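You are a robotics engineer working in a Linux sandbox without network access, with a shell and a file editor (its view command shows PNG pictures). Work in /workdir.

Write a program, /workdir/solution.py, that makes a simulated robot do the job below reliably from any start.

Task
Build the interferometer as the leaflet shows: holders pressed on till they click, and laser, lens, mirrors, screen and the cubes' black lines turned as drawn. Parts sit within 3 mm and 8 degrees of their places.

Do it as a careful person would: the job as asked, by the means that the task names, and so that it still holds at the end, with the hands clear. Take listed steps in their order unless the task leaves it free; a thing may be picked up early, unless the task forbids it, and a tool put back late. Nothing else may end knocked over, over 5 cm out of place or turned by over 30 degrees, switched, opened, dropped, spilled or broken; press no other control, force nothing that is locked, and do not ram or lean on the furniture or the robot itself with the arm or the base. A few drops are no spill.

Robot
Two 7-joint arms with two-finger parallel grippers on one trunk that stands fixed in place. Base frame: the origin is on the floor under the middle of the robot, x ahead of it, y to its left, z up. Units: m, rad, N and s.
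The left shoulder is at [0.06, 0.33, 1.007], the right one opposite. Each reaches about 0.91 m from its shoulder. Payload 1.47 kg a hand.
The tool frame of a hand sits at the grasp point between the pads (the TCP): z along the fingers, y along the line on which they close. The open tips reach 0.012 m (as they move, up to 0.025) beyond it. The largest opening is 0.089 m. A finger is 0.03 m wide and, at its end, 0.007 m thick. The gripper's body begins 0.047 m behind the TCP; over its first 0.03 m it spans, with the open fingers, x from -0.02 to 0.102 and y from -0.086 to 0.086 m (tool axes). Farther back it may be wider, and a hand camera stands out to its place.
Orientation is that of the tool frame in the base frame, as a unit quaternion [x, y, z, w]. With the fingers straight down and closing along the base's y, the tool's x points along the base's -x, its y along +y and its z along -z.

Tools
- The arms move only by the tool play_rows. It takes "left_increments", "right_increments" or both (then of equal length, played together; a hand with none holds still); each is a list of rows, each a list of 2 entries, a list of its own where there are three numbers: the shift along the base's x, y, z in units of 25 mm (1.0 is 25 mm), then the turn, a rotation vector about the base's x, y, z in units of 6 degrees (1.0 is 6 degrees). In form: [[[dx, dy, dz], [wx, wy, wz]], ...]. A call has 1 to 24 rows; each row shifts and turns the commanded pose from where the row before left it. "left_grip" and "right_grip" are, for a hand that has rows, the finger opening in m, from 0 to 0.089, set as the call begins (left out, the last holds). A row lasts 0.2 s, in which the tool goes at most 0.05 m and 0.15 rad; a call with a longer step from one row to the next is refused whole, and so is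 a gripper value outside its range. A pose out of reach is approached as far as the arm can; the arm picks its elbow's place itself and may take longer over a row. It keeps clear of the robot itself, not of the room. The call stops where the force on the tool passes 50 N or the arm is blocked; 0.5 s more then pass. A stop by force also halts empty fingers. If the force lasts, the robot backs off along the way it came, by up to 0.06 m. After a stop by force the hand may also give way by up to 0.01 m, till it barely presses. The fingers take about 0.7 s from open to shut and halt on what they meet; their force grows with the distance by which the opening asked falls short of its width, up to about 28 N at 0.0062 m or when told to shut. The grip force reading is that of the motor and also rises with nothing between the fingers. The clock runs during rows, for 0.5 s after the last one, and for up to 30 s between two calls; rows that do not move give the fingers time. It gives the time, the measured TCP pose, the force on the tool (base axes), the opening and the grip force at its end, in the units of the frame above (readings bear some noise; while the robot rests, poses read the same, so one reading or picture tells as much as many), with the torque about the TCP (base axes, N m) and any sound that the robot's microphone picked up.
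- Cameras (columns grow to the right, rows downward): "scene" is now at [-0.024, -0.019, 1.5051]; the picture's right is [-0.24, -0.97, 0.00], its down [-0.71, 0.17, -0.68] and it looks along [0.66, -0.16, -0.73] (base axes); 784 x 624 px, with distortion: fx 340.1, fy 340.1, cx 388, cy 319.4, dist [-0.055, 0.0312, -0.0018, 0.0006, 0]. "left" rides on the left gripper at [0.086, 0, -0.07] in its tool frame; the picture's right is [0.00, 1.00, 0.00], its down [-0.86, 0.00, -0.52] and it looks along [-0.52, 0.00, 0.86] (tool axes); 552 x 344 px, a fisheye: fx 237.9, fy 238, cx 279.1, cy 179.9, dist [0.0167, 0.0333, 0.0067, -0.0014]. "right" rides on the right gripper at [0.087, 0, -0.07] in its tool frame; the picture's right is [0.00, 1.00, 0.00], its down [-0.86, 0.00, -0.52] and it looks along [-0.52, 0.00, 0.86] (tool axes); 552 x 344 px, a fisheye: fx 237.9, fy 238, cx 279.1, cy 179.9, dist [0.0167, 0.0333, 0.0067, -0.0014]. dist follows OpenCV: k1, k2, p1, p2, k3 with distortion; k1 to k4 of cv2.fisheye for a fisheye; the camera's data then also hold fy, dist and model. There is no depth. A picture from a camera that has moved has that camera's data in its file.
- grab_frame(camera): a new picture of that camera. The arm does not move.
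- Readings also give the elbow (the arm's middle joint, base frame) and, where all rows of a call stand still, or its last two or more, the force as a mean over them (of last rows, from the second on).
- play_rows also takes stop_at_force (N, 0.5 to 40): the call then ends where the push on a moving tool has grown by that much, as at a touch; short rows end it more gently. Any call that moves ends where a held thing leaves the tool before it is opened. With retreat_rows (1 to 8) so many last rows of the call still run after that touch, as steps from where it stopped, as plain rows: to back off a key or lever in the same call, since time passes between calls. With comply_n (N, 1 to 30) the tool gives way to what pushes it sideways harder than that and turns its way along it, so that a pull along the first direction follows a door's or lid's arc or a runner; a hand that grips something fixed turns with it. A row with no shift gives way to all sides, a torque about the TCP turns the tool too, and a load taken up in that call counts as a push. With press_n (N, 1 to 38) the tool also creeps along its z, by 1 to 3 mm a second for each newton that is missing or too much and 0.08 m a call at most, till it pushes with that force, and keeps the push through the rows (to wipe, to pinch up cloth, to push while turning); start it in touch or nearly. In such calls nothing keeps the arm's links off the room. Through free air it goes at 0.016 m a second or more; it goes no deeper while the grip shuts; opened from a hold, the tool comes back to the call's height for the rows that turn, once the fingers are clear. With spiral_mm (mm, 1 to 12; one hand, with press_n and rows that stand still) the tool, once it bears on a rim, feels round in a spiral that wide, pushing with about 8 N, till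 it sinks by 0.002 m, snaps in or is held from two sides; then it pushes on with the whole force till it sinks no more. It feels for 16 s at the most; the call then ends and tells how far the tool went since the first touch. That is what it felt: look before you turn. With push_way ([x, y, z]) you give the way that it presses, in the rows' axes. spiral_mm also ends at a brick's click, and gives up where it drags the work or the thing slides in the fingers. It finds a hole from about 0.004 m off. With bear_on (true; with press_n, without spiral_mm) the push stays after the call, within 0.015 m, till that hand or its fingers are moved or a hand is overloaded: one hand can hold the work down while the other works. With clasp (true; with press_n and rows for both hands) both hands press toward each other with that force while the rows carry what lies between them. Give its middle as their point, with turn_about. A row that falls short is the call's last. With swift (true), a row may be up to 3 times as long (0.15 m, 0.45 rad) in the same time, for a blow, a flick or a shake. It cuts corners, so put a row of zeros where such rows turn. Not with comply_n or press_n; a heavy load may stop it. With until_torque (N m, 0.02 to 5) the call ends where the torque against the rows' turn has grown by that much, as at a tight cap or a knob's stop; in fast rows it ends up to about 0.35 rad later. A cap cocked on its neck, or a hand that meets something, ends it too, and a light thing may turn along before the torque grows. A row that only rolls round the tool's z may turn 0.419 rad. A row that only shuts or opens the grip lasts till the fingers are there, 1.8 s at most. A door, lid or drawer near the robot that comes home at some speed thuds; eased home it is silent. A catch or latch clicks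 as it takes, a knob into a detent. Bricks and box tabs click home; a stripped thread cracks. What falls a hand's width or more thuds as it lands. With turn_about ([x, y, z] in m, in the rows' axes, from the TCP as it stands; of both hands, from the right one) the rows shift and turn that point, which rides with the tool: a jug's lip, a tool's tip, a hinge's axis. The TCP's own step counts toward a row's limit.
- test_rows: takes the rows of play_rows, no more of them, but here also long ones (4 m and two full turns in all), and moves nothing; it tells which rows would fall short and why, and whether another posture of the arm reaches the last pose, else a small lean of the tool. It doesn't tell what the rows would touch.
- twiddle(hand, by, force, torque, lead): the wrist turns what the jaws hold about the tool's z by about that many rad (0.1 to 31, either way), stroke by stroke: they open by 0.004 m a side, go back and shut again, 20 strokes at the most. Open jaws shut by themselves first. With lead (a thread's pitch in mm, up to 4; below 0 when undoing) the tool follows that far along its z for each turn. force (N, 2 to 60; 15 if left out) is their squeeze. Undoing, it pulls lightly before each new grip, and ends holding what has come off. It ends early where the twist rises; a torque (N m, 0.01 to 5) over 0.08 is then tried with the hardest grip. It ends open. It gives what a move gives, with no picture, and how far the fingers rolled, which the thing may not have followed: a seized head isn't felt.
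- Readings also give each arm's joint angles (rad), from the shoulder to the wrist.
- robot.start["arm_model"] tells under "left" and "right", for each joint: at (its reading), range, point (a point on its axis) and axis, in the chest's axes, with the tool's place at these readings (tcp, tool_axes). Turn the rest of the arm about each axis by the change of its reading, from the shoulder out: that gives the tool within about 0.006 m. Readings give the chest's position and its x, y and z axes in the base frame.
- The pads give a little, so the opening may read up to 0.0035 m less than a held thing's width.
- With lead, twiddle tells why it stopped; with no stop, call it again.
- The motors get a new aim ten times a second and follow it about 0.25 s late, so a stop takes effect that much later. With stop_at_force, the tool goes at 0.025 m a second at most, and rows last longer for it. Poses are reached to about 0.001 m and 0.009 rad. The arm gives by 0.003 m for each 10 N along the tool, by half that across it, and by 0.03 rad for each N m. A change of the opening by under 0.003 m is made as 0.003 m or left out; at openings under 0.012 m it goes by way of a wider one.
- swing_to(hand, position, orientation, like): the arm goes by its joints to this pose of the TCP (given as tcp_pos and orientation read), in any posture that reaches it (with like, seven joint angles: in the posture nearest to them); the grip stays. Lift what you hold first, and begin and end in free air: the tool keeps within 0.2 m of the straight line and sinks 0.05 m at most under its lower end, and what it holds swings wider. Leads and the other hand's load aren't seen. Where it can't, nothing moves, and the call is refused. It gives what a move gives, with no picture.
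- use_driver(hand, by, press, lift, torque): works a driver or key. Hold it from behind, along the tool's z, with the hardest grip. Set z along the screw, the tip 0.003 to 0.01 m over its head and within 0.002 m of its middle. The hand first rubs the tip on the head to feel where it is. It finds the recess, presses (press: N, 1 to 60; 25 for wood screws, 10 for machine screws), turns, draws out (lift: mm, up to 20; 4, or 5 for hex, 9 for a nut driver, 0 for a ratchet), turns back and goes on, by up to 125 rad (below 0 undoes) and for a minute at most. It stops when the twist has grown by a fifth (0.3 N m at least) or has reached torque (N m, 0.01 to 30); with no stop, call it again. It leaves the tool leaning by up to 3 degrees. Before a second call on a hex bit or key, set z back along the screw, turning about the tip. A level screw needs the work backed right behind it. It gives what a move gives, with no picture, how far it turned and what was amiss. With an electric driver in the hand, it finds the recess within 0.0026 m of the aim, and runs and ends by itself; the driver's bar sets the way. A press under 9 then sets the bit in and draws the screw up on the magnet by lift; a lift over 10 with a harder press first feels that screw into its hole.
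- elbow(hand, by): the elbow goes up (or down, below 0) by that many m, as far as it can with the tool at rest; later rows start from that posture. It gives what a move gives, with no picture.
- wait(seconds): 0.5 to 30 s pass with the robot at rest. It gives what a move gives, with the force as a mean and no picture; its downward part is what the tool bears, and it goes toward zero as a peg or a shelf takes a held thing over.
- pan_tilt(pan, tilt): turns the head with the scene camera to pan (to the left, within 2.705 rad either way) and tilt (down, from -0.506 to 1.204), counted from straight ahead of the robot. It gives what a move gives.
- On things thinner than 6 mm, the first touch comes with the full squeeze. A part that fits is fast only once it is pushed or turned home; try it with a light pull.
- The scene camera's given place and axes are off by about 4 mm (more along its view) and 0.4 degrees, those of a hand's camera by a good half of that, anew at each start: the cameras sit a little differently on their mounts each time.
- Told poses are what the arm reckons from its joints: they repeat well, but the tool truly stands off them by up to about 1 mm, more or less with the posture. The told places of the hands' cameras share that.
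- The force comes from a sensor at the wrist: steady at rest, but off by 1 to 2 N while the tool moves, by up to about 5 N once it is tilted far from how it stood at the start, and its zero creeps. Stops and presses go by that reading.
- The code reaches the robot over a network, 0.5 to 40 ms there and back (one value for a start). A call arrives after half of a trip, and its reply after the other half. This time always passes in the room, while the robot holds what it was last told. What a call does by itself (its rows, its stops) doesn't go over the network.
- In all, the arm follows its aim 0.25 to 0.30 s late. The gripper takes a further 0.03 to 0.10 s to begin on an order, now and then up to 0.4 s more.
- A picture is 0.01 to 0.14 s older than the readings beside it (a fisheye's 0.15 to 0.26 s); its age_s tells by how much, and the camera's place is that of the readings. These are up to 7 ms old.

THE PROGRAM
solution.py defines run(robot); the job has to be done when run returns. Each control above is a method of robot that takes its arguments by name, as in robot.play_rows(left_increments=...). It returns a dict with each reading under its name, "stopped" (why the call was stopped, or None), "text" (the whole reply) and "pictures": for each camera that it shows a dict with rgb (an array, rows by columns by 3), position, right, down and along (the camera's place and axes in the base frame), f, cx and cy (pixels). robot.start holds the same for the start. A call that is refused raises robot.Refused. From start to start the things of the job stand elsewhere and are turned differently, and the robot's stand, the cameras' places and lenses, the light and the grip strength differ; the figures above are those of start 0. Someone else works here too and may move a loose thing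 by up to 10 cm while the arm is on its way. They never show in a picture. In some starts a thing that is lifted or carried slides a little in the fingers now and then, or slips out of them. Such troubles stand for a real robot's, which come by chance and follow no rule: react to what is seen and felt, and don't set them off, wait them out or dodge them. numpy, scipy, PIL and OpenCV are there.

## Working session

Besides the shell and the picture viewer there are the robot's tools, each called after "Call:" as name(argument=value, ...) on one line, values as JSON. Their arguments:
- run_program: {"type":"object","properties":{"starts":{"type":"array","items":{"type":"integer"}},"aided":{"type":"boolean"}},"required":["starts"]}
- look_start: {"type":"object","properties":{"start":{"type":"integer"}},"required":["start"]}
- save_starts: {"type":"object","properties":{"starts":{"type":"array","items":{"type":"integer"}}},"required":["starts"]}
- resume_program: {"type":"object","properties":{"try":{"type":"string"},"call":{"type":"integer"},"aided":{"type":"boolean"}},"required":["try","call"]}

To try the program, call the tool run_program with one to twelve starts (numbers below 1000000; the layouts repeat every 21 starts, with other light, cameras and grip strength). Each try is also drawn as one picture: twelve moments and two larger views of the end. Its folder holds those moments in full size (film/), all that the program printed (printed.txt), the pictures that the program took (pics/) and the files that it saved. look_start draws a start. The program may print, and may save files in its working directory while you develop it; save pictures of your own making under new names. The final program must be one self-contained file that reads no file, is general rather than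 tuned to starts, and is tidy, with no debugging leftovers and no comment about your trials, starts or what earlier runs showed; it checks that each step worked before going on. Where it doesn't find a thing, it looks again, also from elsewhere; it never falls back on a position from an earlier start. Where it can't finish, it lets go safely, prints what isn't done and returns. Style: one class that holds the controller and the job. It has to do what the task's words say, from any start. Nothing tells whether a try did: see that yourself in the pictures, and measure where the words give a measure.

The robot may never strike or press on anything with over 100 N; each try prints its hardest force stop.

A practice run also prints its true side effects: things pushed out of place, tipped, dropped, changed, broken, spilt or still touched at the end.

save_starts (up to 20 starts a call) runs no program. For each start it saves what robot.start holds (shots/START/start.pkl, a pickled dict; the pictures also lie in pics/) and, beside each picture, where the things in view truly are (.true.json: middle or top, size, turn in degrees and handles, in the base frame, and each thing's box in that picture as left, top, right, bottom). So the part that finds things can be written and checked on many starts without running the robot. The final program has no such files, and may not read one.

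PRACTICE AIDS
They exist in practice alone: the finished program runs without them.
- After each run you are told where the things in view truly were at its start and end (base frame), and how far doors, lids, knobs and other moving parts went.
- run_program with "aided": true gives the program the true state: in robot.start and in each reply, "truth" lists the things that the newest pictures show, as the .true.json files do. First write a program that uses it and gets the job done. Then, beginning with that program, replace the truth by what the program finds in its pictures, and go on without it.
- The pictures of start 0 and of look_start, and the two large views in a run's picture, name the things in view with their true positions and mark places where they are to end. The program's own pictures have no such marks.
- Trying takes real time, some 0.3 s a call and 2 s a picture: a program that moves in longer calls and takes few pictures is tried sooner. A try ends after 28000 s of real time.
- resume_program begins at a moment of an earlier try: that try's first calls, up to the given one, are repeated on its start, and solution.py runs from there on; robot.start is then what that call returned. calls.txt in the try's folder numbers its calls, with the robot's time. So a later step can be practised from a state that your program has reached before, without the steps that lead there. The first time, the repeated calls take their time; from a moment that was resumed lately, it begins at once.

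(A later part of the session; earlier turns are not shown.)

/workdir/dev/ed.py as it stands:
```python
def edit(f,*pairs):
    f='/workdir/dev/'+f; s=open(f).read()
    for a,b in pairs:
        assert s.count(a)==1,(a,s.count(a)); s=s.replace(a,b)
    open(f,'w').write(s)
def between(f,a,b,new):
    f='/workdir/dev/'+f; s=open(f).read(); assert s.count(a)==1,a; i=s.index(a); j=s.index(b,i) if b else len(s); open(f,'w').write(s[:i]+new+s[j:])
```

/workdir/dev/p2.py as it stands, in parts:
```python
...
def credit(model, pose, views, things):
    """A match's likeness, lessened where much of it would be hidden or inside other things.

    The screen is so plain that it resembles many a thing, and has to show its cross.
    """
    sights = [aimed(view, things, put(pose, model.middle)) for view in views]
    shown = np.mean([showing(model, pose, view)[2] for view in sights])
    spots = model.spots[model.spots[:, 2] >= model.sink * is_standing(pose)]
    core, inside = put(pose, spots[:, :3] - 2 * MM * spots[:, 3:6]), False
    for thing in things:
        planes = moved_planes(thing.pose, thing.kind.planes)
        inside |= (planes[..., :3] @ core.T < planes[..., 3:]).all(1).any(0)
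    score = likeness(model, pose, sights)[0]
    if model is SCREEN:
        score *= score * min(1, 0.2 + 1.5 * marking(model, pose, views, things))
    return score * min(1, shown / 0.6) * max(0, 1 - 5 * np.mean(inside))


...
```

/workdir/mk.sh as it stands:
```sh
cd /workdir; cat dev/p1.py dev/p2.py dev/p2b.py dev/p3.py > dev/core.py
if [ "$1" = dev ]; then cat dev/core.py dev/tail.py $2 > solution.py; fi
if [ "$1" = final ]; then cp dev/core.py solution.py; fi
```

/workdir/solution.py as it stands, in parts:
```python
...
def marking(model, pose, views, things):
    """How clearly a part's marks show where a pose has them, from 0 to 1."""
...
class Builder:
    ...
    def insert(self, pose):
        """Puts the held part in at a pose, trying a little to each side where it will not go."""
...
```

```bash
cd /workdir && sed -n 481,943p dev/p3.py; cat dev/tail.py
```

```text
    def plan(self, step, start, points, most=3):
        """The first hold on a part's best way to its place, with so many stopovers at most."""
        @cache
        def moves(rest):
            holds = pinches(step.kind, (start, goals[rest][0]), self.floor_under,
                            exact=rest == 0 or most < 3)
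            return self.stopovers(self.shortlist(holds, start, points), goals[rest], points)

        def whole_way(hold):
            onward = self.plan(step, hold.stopover, points, stops - 1)
            return onward and changed(hold, cost=hold.cost + STOPOVER_COST + onward.cost)

        best = self.plan_fit(step, start, points)
        for stops in range(1, most + 1):
            if not best or best.cost > (stops + 0.2) * 1.5 * STOPOVER_COST:
                goals = list(self.resting_places(step, points))
                rests = range(len(goals) if stops > 1 or step.kind in TOPPLING else 1)
                firsts = one_of_each_turn(by_cost(sum(map(moves, rests), [])), 'stopover')
                ways = islice(filter(None, map(whole_way, firsts)), 12 // stops ** 2)
                best = next(by_cost(list(filter(None, [best, *ways]))), None)
        return best

    def remoteness(self, hold):
        """A toll on stopovers that are far from the right arm."""
        return 100 * max(0, norm((hold.stopover[:3, 3] - self.shoulders['right'])[:2]) - 0.66)

    def plan_pass(self, part, points):
        """The best hold by which to lay a part, much as it lies now, on a free spot, or None."""
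        foot = np.array([*middle_of(part)[:2], points_of([part])[:, 2].min()])
        goals = [turned(shifted(part.pose, spot - foot), spot, angle * DEG * Z)
                 for spot in self.free_spots(points) for angle in range(0, 360, 30)]
        holds = pinches(part.kind, [part.pose], self.floor_under, exact=False)
        holds = self.shortlist(holds, part.pose, points)
        return next(by_cost(self.stopovers(holds, goals, points), self.remoteness), None)

    def plan_drag(self, part, points):
        """The best hold by which to drag a part to where it is easier to take, or None."""
        def is_free(shift):
            moved = own + shift
            return (around.query(moved)[0].min() > gap and self.bench_margin(moved.mean(0)) > margin
                    and (moved[:, 2] - self.floor_under(moved)).min() > sunk)

        def sweep(hold):
            poses = np.linspace(part.pose, hold.stopover, 12)
            return np.mean([self.effort(pose, hold, points) for pose in poses])

        def trouble(hold):
            goal = hold.stopover
            holds = pinches(part.kind, [goal], self.floor_under, exact=False)
            best = next(self.easiest(holds, goal, points), Record(cost=25))
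            return best.cost + 30 * norm((goal - part.pose)[:3, 3])

        own, around = points_of([part]), KDTree(points)
        gap = min(around.query(own)[0].min() - MM, 4 * MM)
        sunk = min((own[:, 2] - self.floor_under(own)).min(), 0) - 2 * MM
        margin = min(self.bench_margin(own.mean(0)), 0.05)
        goals = []
        for angle in np.arange(0, 360, 22.5) * DEG + yaw_of(self.board):
            shifts = np.arange(1, 29)[:, None] * put(upright(0 * Z, angle), 2.5 * MM * X)
            way = list(takewhile(is_free, shifts))
            goals += [shifted(part.pose, shift) for shift in way[7::10]]
        plans = self.stopovers(self.shortlist(touches(part), part.pose, points, 30), goals, points)
        return next(by_cost(plans, self.remoteness, sweep, trouble), None)

    def plans(self, step, part):
        """The ways to get on with a part, as an arm and a hold or None, the better ones first.

        A part that cannot be taken where it lies, or that keeps eluding the fingers, is passed
        over by the left hand or dragged.
        """
        points, left = self.obstacles(part), copy(self)
        left.side = 'left'
        if self.misses % 5 != 3 or self.is_seated(part.pose):
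            yield 'right', self.plan(step, settled(part), points)
        if not self.is_seated(part.pose):
            yield 'left', left.plan_pass(part, points)
            yield 'right', self.plan_drag(part, points)
            yield 'left', left.plan_drag(part, points)
        yield 'right', self.misses > 3 and self.plan_pass(part, points)

    def choose(self, step):
        """The part for a step, its arm and its hold: one on the board, else the farthest ready."""
        def rank(part):
            place, points = middle_of(part), self.obstacles(part)
            ready = is_standing(part.pose) and self.plan_fit(step, settled(part), points)
            return not self.is_on_board(place), not ready, -norm((place - self.shoulder)[:2])

        self.use_arm('right')
        if self.missing(step.kind):
            self.find(step)
        for part in sorted(self.loose(step.kind), key=rank):
            for side, hold in self.plans(step, part):
                if hold:
                    return part, side, hold
        for part in self.loose(step.kind):
            self.lose(part)
        raise RuntimeError('none was found that can be taken')

    # ------------------------------------------------------------ handling

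    def above(self, part, hand):
        """The pose over a grasp in which the fingers just clear the part."""
        tips = put(hand, corners_of(finger_boxes(self.hold.width)))[:, 2].min()
        return shifted(hand, (points_of([part])[:, 2].max() + 0.018 - tips) * Z)

    def approach(self, step):
        """Chooses a part for a step and a hold, brings the open hand over it and measures it."""
        for _ in range(4):
            part, side, self.hold = self.choose(step)
            model, start, board = step.kind, settled(part), self.board
            self.use_arm(side)
            self.travel(self.above(part, start @ self.hold.hand), opening=self.hold.opening)
            view, guesses, spread = changed(self.look(), colour_weight=0.6), [part.pose], RESTING
            shown = showing(model, start, aimed(view, self.others(part), start[:3, 3]))[2]
            if side == 'left' or shown < 0.3:
                return part
            if model is MIRROR and is_standing(start):
                guesses = spun(model, start, (0, 180))
            if model is MOUNT and is_standing(start):
                spread = (6, 6, 0.5, 2, 0.5, 8)
            score, pose = best_of(locate(model, guess, [view], self.others(part), 0.008, 10, spread)
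                                  for guess in guesses)
            if score < LIKE or self.is_seated(start) and not is_near(part.pose, pose, np.inf):
                break
            part.pose = pose
            if model is HOLDER and abs(start[2, 2]) > 0.99:
                part.pose = shifted(start, (pose - start)[:3, 3])
            if is_near(start, settled(part)) and is_near(board, self.board, gap=0.01):
                return part
        self.lose(part)
        raise RuntimeError('it is not where it was')

    def is_gripping(self):
        return -4 * MM < self.read('width') - self.hold.width < 2.5 * MM

    def take(self, part):
        """Grips a part that lies under the open hand. The pads centre it and turn it square."""
        hand = settled(part) @ self.hold.hand
        self.go_exactly(self.above(part, hand), 2 * MM)
        if self.move(hand, stride=0.005, touch=6):
            self.go_exactly(hand, 1.2 * MM)
        if norm((self.hand() - hand)[:3, 3]) > 3.5 * MM:
            self.lose(part)
            raise RuntimeError('the fingers met something')
        grip = inverse(self.hand()) @ part.pose
        self.set_fingers(self.hold.width - 0.01)
        if not self.is_gripping():
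            self.set_fingers(max(self.hold.opening, self.read('width') + 0.008))
            self.lose(part)
            raise RuntimeError('the grip is not as wide as the part')
        pads = grip @ self.hold.hand @ pose_of(0.012 * Z)
        grip = turned(grip, pads[:3, 3], np.cross(pads[:3, 1], Y))
        self.grip = self.first_grip = shifted(grip, -pads[1, 3] * Y)
        self.held, self.misses = part, 0

    def drag(self, part):
        """Draws a part along the table under the fingertips."""
        hand = part.pose @ self.hold.hand
        shift = (self.hold.stopover - part.pose)[:3, 3] * [1, 1, 0]
        self.go_exactly(self.above(part, hand), 2 * MM)
        self.lose(part)
        if self.move(shifted(hand, -6 * MM * Z), stride=0.003, touch=3):
            raise RuntimeError('it was not felt')
        self.bear_down(4 * MM)
        self.move(shifted(self.aim, shift), stride=0.005, touch=15)
        self.ease()
        self.go(shifted(self.aim, 0.03 * Z), stride=0.012)
        self.misses += 1

    def measure_grip(self, view):
        """Measures how the held part sits between the fingers."""
        model, taken = self.held.kind, view.hand @ self.first_grip
        view = aimed(view, self.others(), put(taken, model.contact))
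        self.held.pose = locate_held(model, taken, self.hold.width, view, 0.3 if self.misses else 1)
        self.grip = inverse(view.hand) @ self.held.pose

    def hand_for(self, pose, height=0.0):
        """The hand's pose that has the held part at some height over a pose."""
        return shifted(pose, height * Z) @ inverse(self.grip)

    def hover(self, pose):
        """Brings the held part over a pose and measures it there. Gives the view."""
        self.travel(self.hand_for(pose, self.held.kind.sink + 0.035), stride=0.03)
        if not self.is_gripping():
            raise RuntimeError('it has slipped out')
        view = self.look()
        self.measure_grip(view)
        return view

    def seat(self, step, spin):
        """The pose in which a step's part goes onto what stands on its stud."""
        goal, below = self.drawn(step, spin), self.stack(step.stud)
        if len(below) < 2:
            return goal
        post = below[-1]
        place = put(post.pose, post.kind.seat * Z)
        return upright((*place[:2], goal[2, 3]), yaw_of(goal) + self.askew(post))

    def askew(self, part):
        """How far a part is turned from the way that its step has it."""
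        return wrap(yaw_of(part.pose) - yaw_of(self.drawn(part.step)), 2 * np.pi / part.kind.ways)

    def sees_seat(self, step, view):
        """Whether a view shows what is to bear the held part. It notes a post that has turned."""
        below = self.stack(step.stud)
        if not below:
            return view.board is not None
        base = below[-1]
        things = self.others(base) + [self.held]
        score, pose = locate(base.kind, base.pose, [view], things, 0.002, 30, SEATED)
        if score > 1.5 * LIKE and base.kind.ways and not is_near(base.pose, pose, 3 * DEG):
            base.pose = pose
        return view.board is not None or score > 1.5 * LIKE

    def carry(self, step):
        """Brings the held part over its place and measures both. Gives the spin to put it in at."""
        for attempt in range(4):
            effort, spin = self.best_spin(step, self.hold, self.obstacles(self.held))
            if effort == np.inf:
                raise RuntimeError('it cannot be put in as it is held')
            seat = self.seat(step, spin)
            if not self.sees_seat(step, self.hover(seat)) and not attempt:
                self.find_board()
            elif is_near(seat, self.seat(step, spin)):
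                return spin
        raise RuntimeError('it keeps moving')

    def short_of(self, pose):
        """How far the held part is above a pose."""
        if not self.is_gripping():
            raise RuntimeError('it has slipped out')
        return (self.hand() - self.hand_for(pose))[2, 3]

    def touch_down(self, pose):
        """Lowers the held part to a pose, or a little past it. Tells whether it met something."""
        return not self.move(self.hand_for(pose, -8 * MM), stride=0.005, touch=4)

    def bear_down(self, by):
        """Pushes the held part down by a step. Tells whether the arm went on unstopped.

        The arm gives under load and would push outward, so the step leans toward the shoulder
        and follows the sideways force.
        """
        down = -Z - 0.3 * unit((self.aim[:3, 3] - self.shoulder) * [1, 1, 0])
        push = by * down + 0.15 * MM * self.force() * [1, 1, 0]
        return self.move(shifted(self.aim, push), stride=0.004)

    def is_fast(self, pose):
        """Whether the held part is down at a pose and withstands a light pull there."""
        self.ease()
        return self.short_of(pose) < 4 * MM and not self.move(
            shifted(self.hand(), 0.015 * Z), stride=0.003, touch=7)

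    def click_on(self, pose):
        """Presses the held holder onto the stud at a pose. Tells whether it clicked, or is fast."""
        self.touch_down(pose)
        unstopped = True
        while 'snap' not in self.reading['text']:
            if not unstopped or self.force()[2] > 43 or self.short_of(pose) < -0.018:
                return self.is_fast(pose)
            unstopped = self.bear_down(7 * MM if self.force()[2] < 25 else 4 * MM)
        return True

    def is_in(self, pose):
        return abs(self.short_of(pose)) < max(0.5 * self.held.kind.sink, 3 * MM)

    def sink_in(self, pose):
        """Lowers the held part into its seat, pushing where it catches. Tells whether it is in."""
        touched = self.touch_down(pose)
        for _ in range(6):
            short = self.short_of(pose)
            if short < 2 * MM or self.force()[2] > 12 or not self.bear_down(5 * MM):
                break
            if self.short_of(pose) < short - 2 * MM and self.force()[2] < 4:
                self.touch_down(pose)
        return touched and self.is_in(pose)

    def ease_off(self, middle):
        """Eases off a rim. Tells by the torque where the held part bore on it, from its middle."""
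        force, torque = self.read('force'), self.read('torque')
        self.ease()
        force, torque = force - self.read('force'), torque - self.read('torque')
        return np.cross(Z, torque - np.cross(middle - self.hand()[:3, 3], force)) / max(force[2], 8)

    def insert(self, pose):
        """Puts the held part in at a pose. Where it catches, it tries the side that feels free."""
        model, offsets = self.held.kind, lattice(np.arange(-8, 8.1, 0.5), range(-2, 3))
        doubts = np.abs(offsets) @ [0.4, 1, 0]
        offsets = put(upright(0 * Z, heading_of(self.aim)), offsets * MM)
        self.go(self.hand_for(pose, model.sink + 0.004), stride=0.005, touch=5)
        for _ in range(7):
            offset = offsets[doubts.argmin()]
            goal = shifted(pose, offset)
            self.go_exactly(self.hand_for(goal, model.sink + 0.004), stride=0.01)
            if self.click_on(goal) if model is HOLDER else self.sink_in(goal):
                return
            catch = self.ease_off(put(pose, model.sink * Z))
            doubts += 4 * np.exp(-(norm(offsets - offset) / (1.2 * MM)) ** 2)
            if model is not HOLDER:
                doubts += np.clip(unit(offsets - offset) @ catch / (5 * MM), -1.5, 1.5)
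                self.measure_grip(self.look())
                if self.is_in(goal):
                    return
        raise RuntimeError('it does not go home')

    def centre(self, step, spin):
        """Turns the seated part as drawn, and moves it off the walls of its seat.

        A part that touches a wall springs back when it is let go, and may stay leaning. A mirror
        is drawn forward a little, which rights its mount: that is heavy at the back.
        """
        pose = upright(self.seat(step, spin)[:3, 3], yaw_of(self.drawn(step, spin)))
        if step.kind is MIRROR:
            pose = self.drawn(step, spin) @ pose_of(-2 * MM * Y)
        goal = self.hand_for(pose, self.short_of(pose))
        for _ in range(6):
            self.go(goal, stride=0.006, rests=3)
            error, push = (self.hand() - goal)[:3, 3], self.force() * [1, 1, 0]
            if norm(push) > 1:
                goal = shifted(goal, error + 0.8 * MM * unit(push))
            elif abs(error @ pose[:3, 1]) < 0.45 * MM:
                break

    def release(self, pose):
        """Lets go of the part that rests at a pose, and draws back."""
        part = self.held
        self.ease()
        self.set_fingers(self.hold.opening)
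        self.held, part.pose = None, pose
        self.go(self.above(part, self.aim), stride=0.012, rests=3)

    def set_down(self, step, pose):
        """Sets the held part down, on the table or in a socket, to take it anew."""
        part, board = self.held, self.board
        self.hover(pose)
        if not is_near(board, self.board, gap=0.01):
            raise RuntimeError('the board has moved')
        if self.is_on_board(pose[:3, 3]):
            pose = upright(self.drawn(step)[:3, 3], yaw_of(pose))
        if self.is_seated(pose):
            self.insert(pose)
        else:
            self.go_exactly(self.hand_for(pose, 0.012))
            self.move(self.hand_for(pose, -0.02), stride=0.004, touch=3)
        self.release(pose)
        self.lose(part)

    def put_away(self, step):
        """Sets the held part down: standing or lying if it can be, else just as it hangs."""
        points, plans = self.obstacles(self.held), []
        for goals in self.resting_places(step, points):
            plans += [changed(plan, cost=plan.cost + 5 * (not is_standing(goals[0])))
                      for plan in self.stopovers([self.hold], goals, points)]
        plan = next(by_cost(plans, lambda plan: self.chance.uniform(0, 2 * self.misses)), None)
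        if plan and self.misses < 5:
            return self.set_down(step, plan.stopover)
        spot = self.chance.choice(self.free_spots(points)[:3])
        hand = hand_pose(spot, self.bearing(spot), 15 * DEG)
        return self.set_down(step, shifted(hand, (spot[2] - self.lowest(hand)) * Z) @ self.grip)

    def check(self, part, step, views):
        """Books a part if it sits as drawn, by the views or else by a closer look all round."""
        spin, top = yaw_of(part.pose) - yaw_of(self.drawn(step)), pose_of(step.kind.height * Z)
        spin -= wrap(spin, 2 * np.pi / step.kind.ways)
        for closer in (False, True):
            if closer:
                views = self.look_around(put(part.pose, step.kind.middle))
            goal = self.drawn(step, spin)
            score, pose = locate_seated(step.kind, goal, views, self.others(part))
            if score > LIKE and is_near(goal @ top, pose @ top, 5 * DEG):
                part.pose, part.step = pose, step
                return True
        part.pose, part.step = pose, None
        if score < 1.8 * LIKE:
            self.lose(part)
        return False

    def build(self, step):
        """Does an entry of the leaflet, or moves its part on toward that."""
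        if not self.held:
            part = self.approach(step)
            if not self.hold.width:
                return self.drag(part)
            self.take(part)
            if self.hold.stopover is not None:
                return self.set_down(step, self.hold.stopover)
        elif self.misses > 1:
            return self.put_away(step)
        part, spin = self.held, self.carry(step)
        self.insert(self.seat(step, spin))
        if step.kind is HOLDER:
            part.step = step
            return self.release(self.drawn(step, spin))
        self.centre(step, spin)
        self.release(self.drawn(step, spin))
        if not self.check(part, step, [self.look()]):
            raise RuntimeError('it does not sit as drawn')

    def inspect(self):
        """Looks at the top part on each stud. What doesn't sit as drawn is to be done again."""
        views = [self.look_at(self.on_board(x, y, 0.06), 0.19)
                 for x, y in ((-0.07, -0.075), (0.075, -0.06), (0.1, 0.04))]
        for stud in STUDS:
            part = self.stack(stud)[-1]
            nearest = sorted(views, key=lambda view: norm((view.pose - part.pose)[:3, 3]))
            self.check(part, part.step, nearest[:2])

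    def recover(self):
        """Gets the hand clear after a mishap."""
        self.ease()
        self.misses += 1
        if self.held and not self.is_gripping():
            self.held.pose = self.hand() @ self.grip
            self.lose(self.held)
            self.held = None
        self.move(self.clear(self.aim), stride=0.012)

    def attempt(self, what, action, *arguments):
        """Does something. Where that goes wrong, it says so, recovers and gives None."""
        try:
            return action(*arguments)
        except (RuntimeError, self.robot.Refused) as trouble:
            print(f'{what}: {trouble}')
            self.recover()
            return None

    def assemble(self):
        """Works through the leaflet in its order, till all is done or one entry keeps failing.

        An entry that gives trouble waits for the others in its picture, which makes room.
        """
        tries = [0] * len(STEPS)
        while self.undone() and max(tries) < TRIES and self.misses < MISSES:
            if not self.held:
                step = min(self.undone(), key=lambda s: (s.picture, tries[STEPS.index(s)] // 4))
            tries[STEPS.index(step)] += 1
            self.attempt(name_of(step), self.build, step)
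            if not self.undone():
                self.attempt('the last look', self.inspect)
        for _ in range(3):
            if self.held:
                self.attempt('letting go', self.put_away, step)

    def prepare(self):
        """Finds the board and the parts. Tells whether there are any."""
        self.survey(self.calibrate())
        return bool(self.parts)

    def run(self):
        if any(self.attempt('the first look', self.prepare) for _ in range(6)):
            self.assemble()
        self.move(shifted(self.clear(self.aim), 0.05 * Z))
        for step in self.undone():
            print('not done:', name_of(step))


def name_of(step):
    return f'the {step.kind.name} for the {step.stud}'


def run(robot):
    Builder(robot).run()


# ---- development tail
import pickle, time, os, traceback
from copy import deepcopy
LOG = open('log.txt', 'w')
LOOKS = []
def log(*a):
    LOG.write(' '.join(str(x) for x in a) + '\n'); LOG.flush()
def fmt(p): return '(%.1f %.1f %.1f | %.1f %.1f %.1f)' % (*p[:3, 3] / MM, *turn_of(p) / DEG)
def fl(v, n=1): return '[' + ' '.join('%.*f' % (n, x) for x in v) + ']'
def snapshot(b):
    d = {k: deepcopy(v) for k, v in vars(b).items() if k not in ('robot', 'reading', 'parts', 'held', 'leaflet', 'sockets', 'lost') and not callable(v)}
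    d['parts'] = [dict(vars(p), kind=p.kind.name, held=p is b.held, step=None if p.step is None else STEPS.index(p.step)) for p in b.parts]
    d['sockets'] = [(next(n for n in SOCKETS if SOCKETS[n] is s.kind), s.pose) for s in b.sockets]
    d['lost'] = [(p.kind.name, p.pose) for p in b.lost]
    return d
class Spy:
    def __init__(s, robot): s.r = robot; s.start = robot.start; s.Refused = robot.Refused; s.n = 0; s.truth = None
    def __getattr__(s, name):
        def call(**kw):
            r = getattr(s.r, name)(**kw); s.n += 1; b = s.b
            if name == 'grab_frame':
                LOOKS.append(dict(snapshot(b), call=s.n, hand=b.hand(), opening=b.read('width'), mount_error=b.mount_errors[b.side], truth=r.get('truth'), step=STEP[0], phase=STEP[1]))
                s.truth = r.get('truth')
                log('  #%d look %d' % (s.n, len(LOOKS) - 1))
            elif 'right_tcp_pos' in r:
                extra = [l for l in r['text'].split('\n') if not l.startswith(('left', 'right', 'chest', 'head', 'time', 'truth', 'stops so'))]
                r0 = r; r = {k.replace(b.side, 'right'): v for k, v in r.items() if b.side == 'right' or not k.startswith('right')}; e = np.array(r['right_tcp_pos']) - b.aim[:3, 3]
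                log('  #%d t%.0f' % (s.n, r['time_s']), len(kw.get(b.side + '_increments', [])), fl(np.array(r['right_tcp_pos']) / MM), 'e', fl(e / MM), 'F', fl(r['right_force']), 'M', fl(r['right_torque'], 2), 'w%.1f' % (r['right_width'] / MM), 'T' if 'stop_at_force' in kw else '', 'Q', fl(np.degrees(r['right_joint angles']), 0), ' '.join(extra).replace('(right hand): the force on the tool changed by as much as was asked', 'TOUCH').split('; the commanded')[0][:200], 'SNAP' if 'snap' in r['text'] else '', 'THUD' if 'thud' in r['text'] else '', 'LEFT' if b.side == 'left' else ''); r = r0
            return r
        return call
STEP = ['', '']
_locate = locate
def locate(model, pose, views, *a, **k):
    s, p = _locate(model, pose, views, *a, **k)
    if STEP[1] not in ('survey', 'find'): log('    locate', model.name, '%.2f' % s, fmt(inverse(pose) @ p))
    return s, p
def traced(name):
    f = getattr(Builder, name)
    def g(self, *a, **k):
        if name == 'build': STEP[0] = a[0].kind.name + '@' + a[0].stud; log('==', STEP[0])
        elif name == 'inspect': STEP[0] = 'inspect'; log('== inspect')
        elif name not in ('measure_grip', 'set_board', 'match_anyhow'): log('-', name); STEP[1] = name
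        grip, board = self.grip, self.board
        try: r = f(self, *a, **k)
        except RuntimeError as e:
            if name in ('build', 'calibrate', 'inspect', 'put_away'): log('!!', STEP, e)
            raise
        if name == 'measure_grip': log('    grip change', fl(turn_of(self.grip @ inverse(grip)) / DEG), 'contact', fl((put(self.grip, self.held.kind.contact) - put(grip, self.held.kind.contact)) / MM))
        if name == 'set_board' and board is not None: log('    board', fmt(inverse(board) @ self.board))
        if name == 'approach': log('    plan lean %.0f width %.1f cost %.1f' % (np.degrees(np.arccos(-(settled(r) @ self.hold.hand)[2, 2])), self.hold.width / MM, self.hold.cost), '' if self.hold.stopover is None else 'STOPOVER %s w%.0f %s up %s' % (self.side, self.hold.width / MM, fl(self.hold.stopover[:3, 3] / MM, 0), fl(self.hold.stopover[2, :3], 1)))
        if name == 'calibrate': log('    mount', fmt(self.mount_errors['right']), 'board', fmt(self.board))
        if name == 'survey': log('    parts', len(self.parts))
        if name == 'match_anyhow': log('    anyhow %.2f' % r[0], '' if r[1] is None else 'at %s up %s' % (fl(put(r[1], a[0].middle) / MM, 0), fl(r[1][2, :3], 2)))
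        if name == 'find':
            STEP[1] = 'approach'; p = self.parts[-1]
            log('    found', 'NOTHING' if self.missing(a[0].kind) else 'at %s up %s' % (fl(put(p.pose, p.kind.middle) / MM, 0), fl(p.pose[2, :3], 2)))
        return r
    setattr(Builder, name, g)
for _n in 'build approach take drag carry insert centre release check measure_grip set_board calibrate survey recover find match_anyhow set_down put_away inspect'.split():
    traced(_n)
def run(robot):
    spy = Spy(robot); b = spy.b = Builder(spy); t = time.time()
    try: harness(b) if 'harness' in globals() else b.run()
    except Exception: log(traceback.format_exc()); print(traceback.format_exc()[-200:])
    pickle.dump(dict(looks=LOOKS, leaflet=b.leaflet), open('looks.pkl', 'wb'))
    print('real %.0f s, cpu %.0f s, calls %d' % (time.time() - t, time.process_time(), spy.n))
```

```bash
cd /workdir && cat dev/t80.py; cat dev/rp.py; cat dev/t72.py | head -60; cat dev/brief.py
```

```text
# replay match_anyhow on recorded groups
from t72 import *
jobs=[a.split(':') for a in sys.argv[1:]]
for r,pre,i in jobs:
    run='035_start'+r if '_' not in r else r; k=next(K[n] for n in K if (n+'@').startswith(pre))
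    ns,s,c,up=groups(run,pre)[int(i)]
    b,_,L=load(run,ns[3]); views=[load(run,n)[1] for n in ns]
    st=next(s for s in STEPS if s.kind.name+'@'+s.stud==L['step'])
    lost=[p for p in b.lost if p.kind is k]
    guesses=[p.pose for p in lost]
    for seat in [b.drawn(st)]+b.free_sockets(k): guesses+=stances(k,seat)
    place=np.array([*middle_of(lost[0])[:2],b.level+.02]); t=time.time()
    sc,p=b.match_anyhow(k,guesses,views,place,.16)
    print(r,pre,i,'old',s,(c/MM).round(),up,'| new %.2f'%sc,(put(p,k.middle)/MM).round(),p[2,:3].round(2),'%.0fs'%(time.time()-t),end=' ',flush=True)
    part=loose_part(k,p); b.parts.append(part); b.lost=[]; t=time.time(); b.misses=0
    for side,h in b.plans(st,part):
        if h: print(side,'cost %.1f w%.0f'%(h.cost,h.width/MM),'' if h.stopover is None else ('stop',(h.stopover[:3,3]/MM).round().tolist(),h.stopover[2,:3].round(1).tolist()),'%.0fs'%(time.time()-t)); break
    else: print('no plan')
import sys,glob,json,time,pickle; sys.path[:0]=['/workdir','/workdir/dev']
from core import *
from base import loadpic
K={k.name:k for k in KINDS}
_c={}
def looks(run):
    if run not in _c: _c[run]=pickle.load(open(f'/workdir/runs/{run}/looks.pkl','rb'))
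    return _c[run]['looks']
def load(run,n):
    L=looks(run)[n]; f=sorted(glob.glob(f'/workdir/runs/{run}/pics/*t.png'),key=lambda f:int(f.split('/')[-1].split('_')[0]))[2:][n]
    b=Builder.__new__(Builder); b.__dict__.update({k:v for k,v in L.items() if k not in('hand','parts')}); b.leaflet=_c[run]['leaflet']
    b.sockets=[Record(kind=SOCKETS[k],pose=p) for k,p in L.get('sockets',[])]; b.lost=[Record(kind=K[k],pose=p) for k,p in L.get('lost',[])]; b.parts=[Record(**dict(p,kind=K[p['kind']],step=None if p.get('step') is None else STEPS[p['step']])) for p in L['parts']]; b.held=next((p for p in b.parts if p.held),None)
    b.side=L.get('side','right'); b.shoulders=L.get('shoulders') or {'right':L['shoulder'],'left':L['shoulder']*[1,-1,1]}; b.use_arm=lambda s:None
    pic=loadpic(f); v=make_view(pic,L['hand'],L['opening'],L['mount_error']); v.rgb=pic['rgb']; v.file=f
    return b,v,L
def crop(v,centre,half=.04,n=400,draw=(),gamma=.6):
    a=centre-v.pose[:3,3]; a=unit(a); r=unit(v.pose[:3,0]-a*(a@v.pose[:3,0])); d=np.cross(a,r)
    g=np.linspace(-half,half,n); P=centre+g[None,:,None]*r+g[:,None,None]*d
    uv=project(v,P).astype(np.float32); im=cv2.remap(v.rgb,uv,None,cv2.INTER_CUBIC); im=(255*(im/255.)**gamma).astype(np.uint8)[:,:,::-1].copy()
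    for (model,pose,col) in draw:
        e=model if isinstance(model,np.ndarray) else showing(model,pose,aimed(v,[],centre))[0]; Q=put(pose,e[:,:3])-v.pose[:3,3]; Q=Q*(norm(centre-v.pose[:3,3])/(Q@a))[:,None]
        for x,y in zip(Q@r,Q@d): cv2.circle(im,(int((x+half)/(2*half)*(n-1)*8),int((y+half)/(2*half)*(n-1)*8)),8,col,-1,cv2.LINE_AA,3)
    return im
def grid(ims,cols,out='/workdir/v/a.png'):
    ims=list(ims)
    while len(ims)%cols: ims.append(ims[0]*0)
    cv2.imwrite(out,np.vstack([np.hstack(ims[i:i+cols]) for i in range(0,len(ims),cols)]))
def label(im,t): cv2.putText(im,t,(4,14),0,.45,(0,255,255),1); return im
def fmt(p): return '(%.1f %.1f %.1f | %.1f %.1f %.1f)' % (*p[:3, 3] / MM, *turn_of(p) / DEG)
from rp import *
import re
def groups(run,pre):
    out=[]; cur=[]; step=''
    for l in open(f'/workdir/runs/{run}/log.txt'):
        if l.startswith('=='): step=l[3:]
        m=re.match(r'  #\d+ look (\d+)',l)
        if m: cur.append(int(m[1]))
        m=re.match(r'    anyhow (\S+) at \[(.*?)\] up \[(.*?)\]',l)
        if m and step.startswith(pre): out.append((cur[-4:],float(m[1]),np.array(m[2].split(),float)*MM,m[3]))
    return out
if __name__=='__main__':
    ims=[]
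    for run,pre,i,c in [('035_start80','mirror',0,(515,-604,753)),('035_start84','mirror',5,(604,-695,750)),('035_start77','screen@',0,(700,-598,770))]:
        g=groups(run,pre)[i]; print(g)
        for n in g[0]: ims.append(label(crop(load(run,n)[1],np.array(c)*MM,.05,280,gamma=.8),f'{run} {n}'))
    grid(ims,4)
import sys,re
def brief(run,only=False):
    L=open(f'/workdir/runs/{run}/log.txt').read().split('\n'); out=[]; ph=''; cur=''; fz=[]
    def flush():
        nonlocal cur,fz
        if fz: cur+=' P[%s]'%' '.join(fz); fz=[]
    for l in L:
        if l.startswith('=='): flush(); out.append(cur); a=l[3:].replace(' ','').split('@'); cur=a[0][:7]+'@'+a[-1][:6]
        elif l.startswith('- '): flush(); ph=l[2:]; cur+=' '+ph.upper() if ph in('survey','put_away','set_down') else ''
        elif l.startswith('!!'): flush(); cur+=' !!'+l.split(']')[-1][:60]
        elif l.startswith('DROP'): cur+=' '+l
        elif 'locate' in l:
            m=re.search(r'(\d\.\d\d) \((\S+) (\S+) (\S+) \| (\S+) (\S+) (\S+)\)',l); v=[float(x) for x in m.groups()[1:]]
            big=max(map(abs,v[:3]))>1.5 or (abs(v[5])>2.5 and 'holder' not in l)
            cur+=' %s%s'%({'approach':'A','check':'C','carry':'S'}.get(ph,ph[:2]),m[1][1:])+('(%s,%s,%s|%s)'%(m[2],m[3],m[4],m[7]) if big else '')
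        elif 'plan lean' in l: cur+=' L%s'%l.split()[2]+(' '+l[l.index('STOP'):] if 'STOP' in l else '')
        elif ' anyhow ' in l: cur+=' any'+l.split()[1][1:]
        elif ' found ' in l: cur+=' '+l.strip()
        elif ' like ' in l: cur+=' '+l.split()[1][1:]
        elif 'grip change' in l:
            a=re.findall(r'\[(.*?)\]',l); c=a[1].split(); r=a[0].split()[1]
            if max(abs(float(x)) for x in c+[r])>1.4: cur+=' G(%s,%s|%s)'%(c[0],c[2],r)
        elif 'board (' in l and 'mount' not in l:
            v=[float(x) for x in re.findall(r'-?\d+\.\d',l)]
            if max(map(abs,v[:2]))>4.5: cur+=' BOARD(%.0f,%.0f,%.0f)'%(v[0],v[1],v[5])
        elif ph in('insert',) and ' F [' in l:
            z=re.search(r'\[\S+ \S+ (\S+)\] e',l)[1]; f=re.search(r'F \[\S+ \S+ (\S+)\]',l)[1]
            if len(fz)==0: z0=float(z); fz.append('')
            else: fz.append('%.1f:%.0f%s'%(z0-float(z),float(f),'S' if 'SNAP' in l else 'B' if 'blocked' in l else 'T' if 'TOUCH' in l else ''))
            if fz[0]=='' and len(fz)>1: fz.pop(0)
        elif 'Error' in l: cur+=' '+l
    flush(); out.append(cur)
    t=[l for l in L if re.match(r'  #\d+ t',l)][-1].split()[:2]
    if only: out=[o for o in out if re.search(r'!!|BOARD|G\(|STOP|found|DROP|inspect|Error',o)]
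    return out+[' '.join(t)]
if __name__=='__main__':
    for r in sys.argv[1:]:
        if r!='-s': print('####',r); print('\n'.join(brief(r,'-s' in sys.argv)))
```

```bash
cd /workdir && for r in runs/035* runs/036*; do echo $r; awk '/^== /{s=$0} /anyhow|found/{ if (s ~ /screen@screen/ && s !~ /clip/) print "   ", $0}' $r/log.txt | head -12 | cut -c1-90; done | head -120
```

```text
runs/035_start76
        anyhow 0.47 at [744 -565 750] up [-0.01 -0.94 0.35]
        found at [744 -565 750] up [-0.01 -0.94 0.35]
        anyhow 0.52 at [620 -670 766] up [-0.00 -0.01 1.00]
        found at [620 -670 766] up [-0.00 -0.01 1.00]
runs/035_start77
        anyhow 0.20 at [605 -596 759] up [0.41 -0.89 0.22]
        anyhow 0.11 at [604 -600 759] up [0.41 -0.89 0.22]
        anyhow 0.23 at [923 -418 772] up [-0.21 0.36 0.91]
        anyhow 0.16 at [955 -416 746] up [0.03 0.99 0.16]
        anyhow 0.08 at [643 -444 811] up [0.05 -0.72 0.69]
        anyhow 0.02 at [765 -546 855] up [-0.31 -0.84 0.45]
        anyhow 0.03 at [620 -667 798] up [-0.51 -0.60 0.62]
        anyhow 0.31 at [637 -361 755] up [-0.01 1.00 0.03]
        anyhow 0.32 at [970 -373 773] up [-0.42 0.31 0.85]
        anyhow 0.26 at [946 -311 765] up [-0.21 -0.52 0.83]
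        anyhow 0.28 at [945 -307 767] up [-0.36 -0.45 0.82]
        anyhow 0.23 at [963 -314 764] up [0.97 0.20 0.12]
runs/035_start78
        anyhow 0.51 at [703 -627 752] up [0.18 0.95 0.24]
        anyhow 0.48 at [702 -627 752] up [0.18 0.95 0.24]
        found at [702 -627 752] up [0.18 0.95 0.24]
        anyhow 0.69 at [580 -710 742] up [0.00 1.00 -0.00]
        found at [580 -710 742] up [0.00 1.00 -0.00]
        anyhow 0.68 at [521 -109 742] up [-0.00 -1.00 0.00]
        found at [521 -109 742] up [-0.00 -1.00 0.00]
        anyhow 0.67 at [520 -129 742] up [-0.00 -1.00 0.01]
        found at [520 -129 742] up [-0.00 -1.00 0.01]
        anyhow 0.67 at [581 -711 742] up [-0.00 -1.00 0.01]
        found at [581 -711 742] up [-0.00 -1.00 0.01]
        anyhow 0.63 at [520 -129 742] up [0.00 -1.00 -0.01]
runs/035_start79
        anyhow 0.63 at [684 -726 741] up [-0.00 1.00 -0.00]
        anyhow 0.70 at [684 -726 741] up [-0.00 -1.00 0.01]
        found at [684 -726 741] up [-0.00 -1.00 0.01]
        anyhow 0.69 at [580 -510 741] up [-0.00 1.00 0.00]
        found at [580 -510 741] up [-0.00 1.00 0.00]
        anyhow 0.25 at [501 -531 789] up [0.01 0.00 1.00]
        anyhow 0.13 at [650 -645 753] up [-0.10 0.98 0.19]
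        anyhow 0.17 at [677 -414 782] up [-0.19 -0.26 0.95]
        anyhow 0.24 at [753 -411 754] up [-0.03 1.00 -0.03]
        anyhow 0.27 at [753 -412 754] up [-0.03 1.00 -0.03]
        anyhow 0.14 at [635 -265 768] up [0.52 -0.85 0.10]
        anyhow 0.11 at [663 -645 769] up [-0.00 -0.00 1.00]
runs/035_start80
runs/035_start81
        anyhow 0.32 at [704 -564 751] up [-0.01 -0.99 0.15]
        anyhow 0.35 at [703 -564 752] up [0.02 0.98 0.20]
        anyhow 0.41 at [703 -564 752] up [0.02 0.98 0.20]
        found at [703 -564 752] up [0.02 0.98 0.20]
        anyhow 0.61 at [554 -99 742] up [0.01 -1.00 0.00]
        found at [554 -99 742] up [0.01 -1.00 0.00]
        anyhow 0.56 at [561 -352 765] up [0.00 -0.00 1.00]
        found at [561 -352 765] up [0.00 -0.00 1.00]
runs/035_start82
runs/035_start84
runs/036_start85
        anyhow 0.68 at [812 -511 750] up [-0.10 0.98 0.19]
        anyhow 0.67 at [812 -511 750] up [-0.11 0.98 0.18]
        found at [812 -511 750] up [-0.11 0.98 0.18]
        anyhow 0.62 at [895 -520 743] up [-0.00 1.00 0.00]
        anyhow 0.60 at [894 -520 743] up [-0.01 1.00 -0.00]
        found at [894 -520 743] up [-0.01 1.00 -0.00]
        anyhow 0.61 at [894 -520 743] up [-0.00 1.00 0.00]
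        found at [894 -520 743] up [-0.00 1.00 0.00]
        anyhow 0.60 at [894 -520 743] up [-0.00 1.00 0.00]
        found at [894 -520 743] up [-0.00 1.00 0.00]
        anyhow 0.67 at [894 -520 742] up [-0.00 1.00 0.00]
        found at [894 -520 742] up [-0.00 1.00 0.00]
runs/036_start86
        anyhow 0.62 at [694 -571 750] up [-0.01 -0.94 0.33]
        anyhow 0.61 at [694 -571 750] up [-0.01 -0.94 0.33]
        found at [694 -571 750] up [-0.01 -0.94 0.33]
        anyhow 0.63 at [694 -570 750] up [0.00 -0.96 0.30]
        found at [694 -570 750] up [0.00 -0.96 0.30]
        anyhow 0.64 at [694 -569 750] up [0.00 -0.95 0.31]
        found at [694 -569 750] up [0.00 -0.95 0.31]
        anyhow 0.63 at [691 -562 749] up [-0.01 -0.96 0.28]
        found at [691 -562 749] up [-0.01 -0.96 0.28]
        anyhow 0.67 at [580 -730 742] up [0.00 -1.00 -0.00]
        found at [580 -730 742] up [0.00 -1.00 -0.00]
        anyhow 0.47 at [706 -616 770] up [-0.02 -0.00 1.00]
runs/036_start87
        anyhow 0.46 at [773 -600 767] up [0.00 -0.00 1.00]
        anyhow 0.61 at [773 -601 766] up [0.00 -0.00 1.00]
        found at [773 -601 766] up [0.00 -0.00 1.00]
runs/036_start88
        anyhow 0.63 at [732 -681 742] up [-0.02 -1.00 -0.00]
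        anyhow 0.69 at [732 -681 742] up [-0.00 -1.00 -0.02]
        found at [732 -681 742] up [-0.00 -1.00 -0.02]
        anyhow 0.55 at [616 -553 745] up [-0.00 -1.00 0.00]
        anyhow 0.64 at [616 -553 745] up [0.06 -1.00 -0.02]
        found at [616 -553 745] up [0.06 -1.00 -0.02]
        anyhow 0.62 at [541 -249 742] up [0.00 -1.00 0.00]
        found at [541 -249 742] up [0.00 -1.00 0.00]
        anyhow 0.51 at [703 -615 770] up [-0.00 -0.23 0.97]
        found at [703 -615 770] up [-0.00 -0.23 0.97]
runs/036_start89
        anyhow 0.62 at [598 -651 752] up [0.01 -0.99 0.12]
        anyhow 0.58 at [598 -651 752] up [-0.00 -0.99 0.16]
        found at [598 -651 752] up [-0.00 -0.99 0.16]
        anyhow 0.56 at [599 -659 751] up [0.00 -0.99 0.17]
        found at [599 -659 751] up [0.00 -0.99 0.17]
        anyhow 0.65 at [596 -680 750] up [0.26 -0.96 0.09]
        found at [596 -680 750] up [0.26 -0.96 0.09]
        anyhow 0.64 at [594 -686 750] up [0.20 -0.97 0.11]
        found at [594 -686 750] up [0.20 -0.97 0.11]
        anyhow 0.60 at [595 -685 750] up [0.19 -0.98 0.10]
        found at [595 -685 750] up [0.19 -0.98 0.10]
        anyhow 0.69 at [479 -751 743] up [-0.02 -1.00 0.00]
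runs/036_start90
        anyhow 0.71 at [756 -481 742] up [0.00 -1.00 0.00]
        anyhow 0.72 at [756 -481 742] up [-0.00 -1.00 0.00]
        found at [756 -481 742] up [-0.00 -1.00 0.00]
        anyhow 0.68 at [619 -431 742] up [-0.00 -1.00 0.01]
        found at [619 -431 742] up [-0.00 -1.00 0.01]
        anyhow 0.71 at [541 -129 742] up [0.00 -1.00 -0.00]
        found at [541 -129 742] up [0.00 -1.00 -0.00]
        anyhow 0.04 at [695 -320 761] up [-0.24 -0.97 -0.03]
        anyhow 0.14 at [618 -227 780] up [0.04 -0.05 1.00]
```

```bash
cd /workdir && for r in runs/036*; do echo $r; awk '/^== /{s=$0} /anyhow/{ if (s ~ /screen@screen/ && s !~ /clip/) print $0}' $r/log.txt | awk '$2<0.55' | cut -c1-90 | head -40; done
```

```text
runs/036_start85
runs/036_start86
    anyhow 0.47 at [706 -616 770] up [-0.02 -0.00 1.00]
runs/036_start87
    anyhow 0.46 at [773 -600 767] up [0.00 -0.00 1.00]
runs/036_start88
    anyhow 0.51 at [703 -615 770] up [-0.00 -0.23 0.97]
runs/036_start89
    anyhow 0.27 at [623 -653 769] up [-0.00 0.12 0.99]
    anyhow 0.34 at [627 -654 770] up [-0.02 0.28 0.96]
    anyhow 0.38 at [627 -654 770] up [-0.01 0.29 0.96]
runs/036_start90
    anyhow 0.04 at [695 -320 761] up [-0.24 -0.97 -0.03]
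    anyhow 0.14 at [618 -227 780] up [0.04 -0.05 1.00]
runs/036_start91
    anyhow 0.34 at [771 -525 769] up [0.00 -0.00 1.00]
    anyhow 0.06 at [739 -522 748] up [-0.06 1.00 0.07]
    anyhow 0.11 at [911 -246 823] up [0.03 -0.12 0.99]
runs/036_start92
    anyhow 0.37 at [729 -583 770] up [0.00 -0.00 1.00]
```

```bash
cd /workdir && python3 - <<'E'
import sys; sys.path.insert(0,'dev')
from ed import *
edit('p2.py',("        score *= score * min(1, 0.2 + 1.5 * marking(model, pose, views, things))\n","        score *= min(1, 1.4 * score) * min(1, 0.2 + 1.5 * marking(model, pose, views, things))\n"))
E
sh mk.sh dev && python3 dev/lint.py; tail -5 solution.py; grep -c harness solution.py
```

```text
unused globals []
unknown attrs set() unused set()
long lines []
    spy = Spy(robot); b = spy.b = Builder(spy); t = time.time()
    try: harness(b) if 'harness' in globals() else b.run()
    except Exception: log(traceback.format_exc()); print(traceback.format_exc()[-200:])
    pickle.dump(dict(looks=LOOKS, leaflet=b.leaflet), open('looks.pkl', 'wb'))
    print('real %.0f s, cpu %.0f s, calls %d' % (time.time() - t, time.process_time(), spy.n))
1
```

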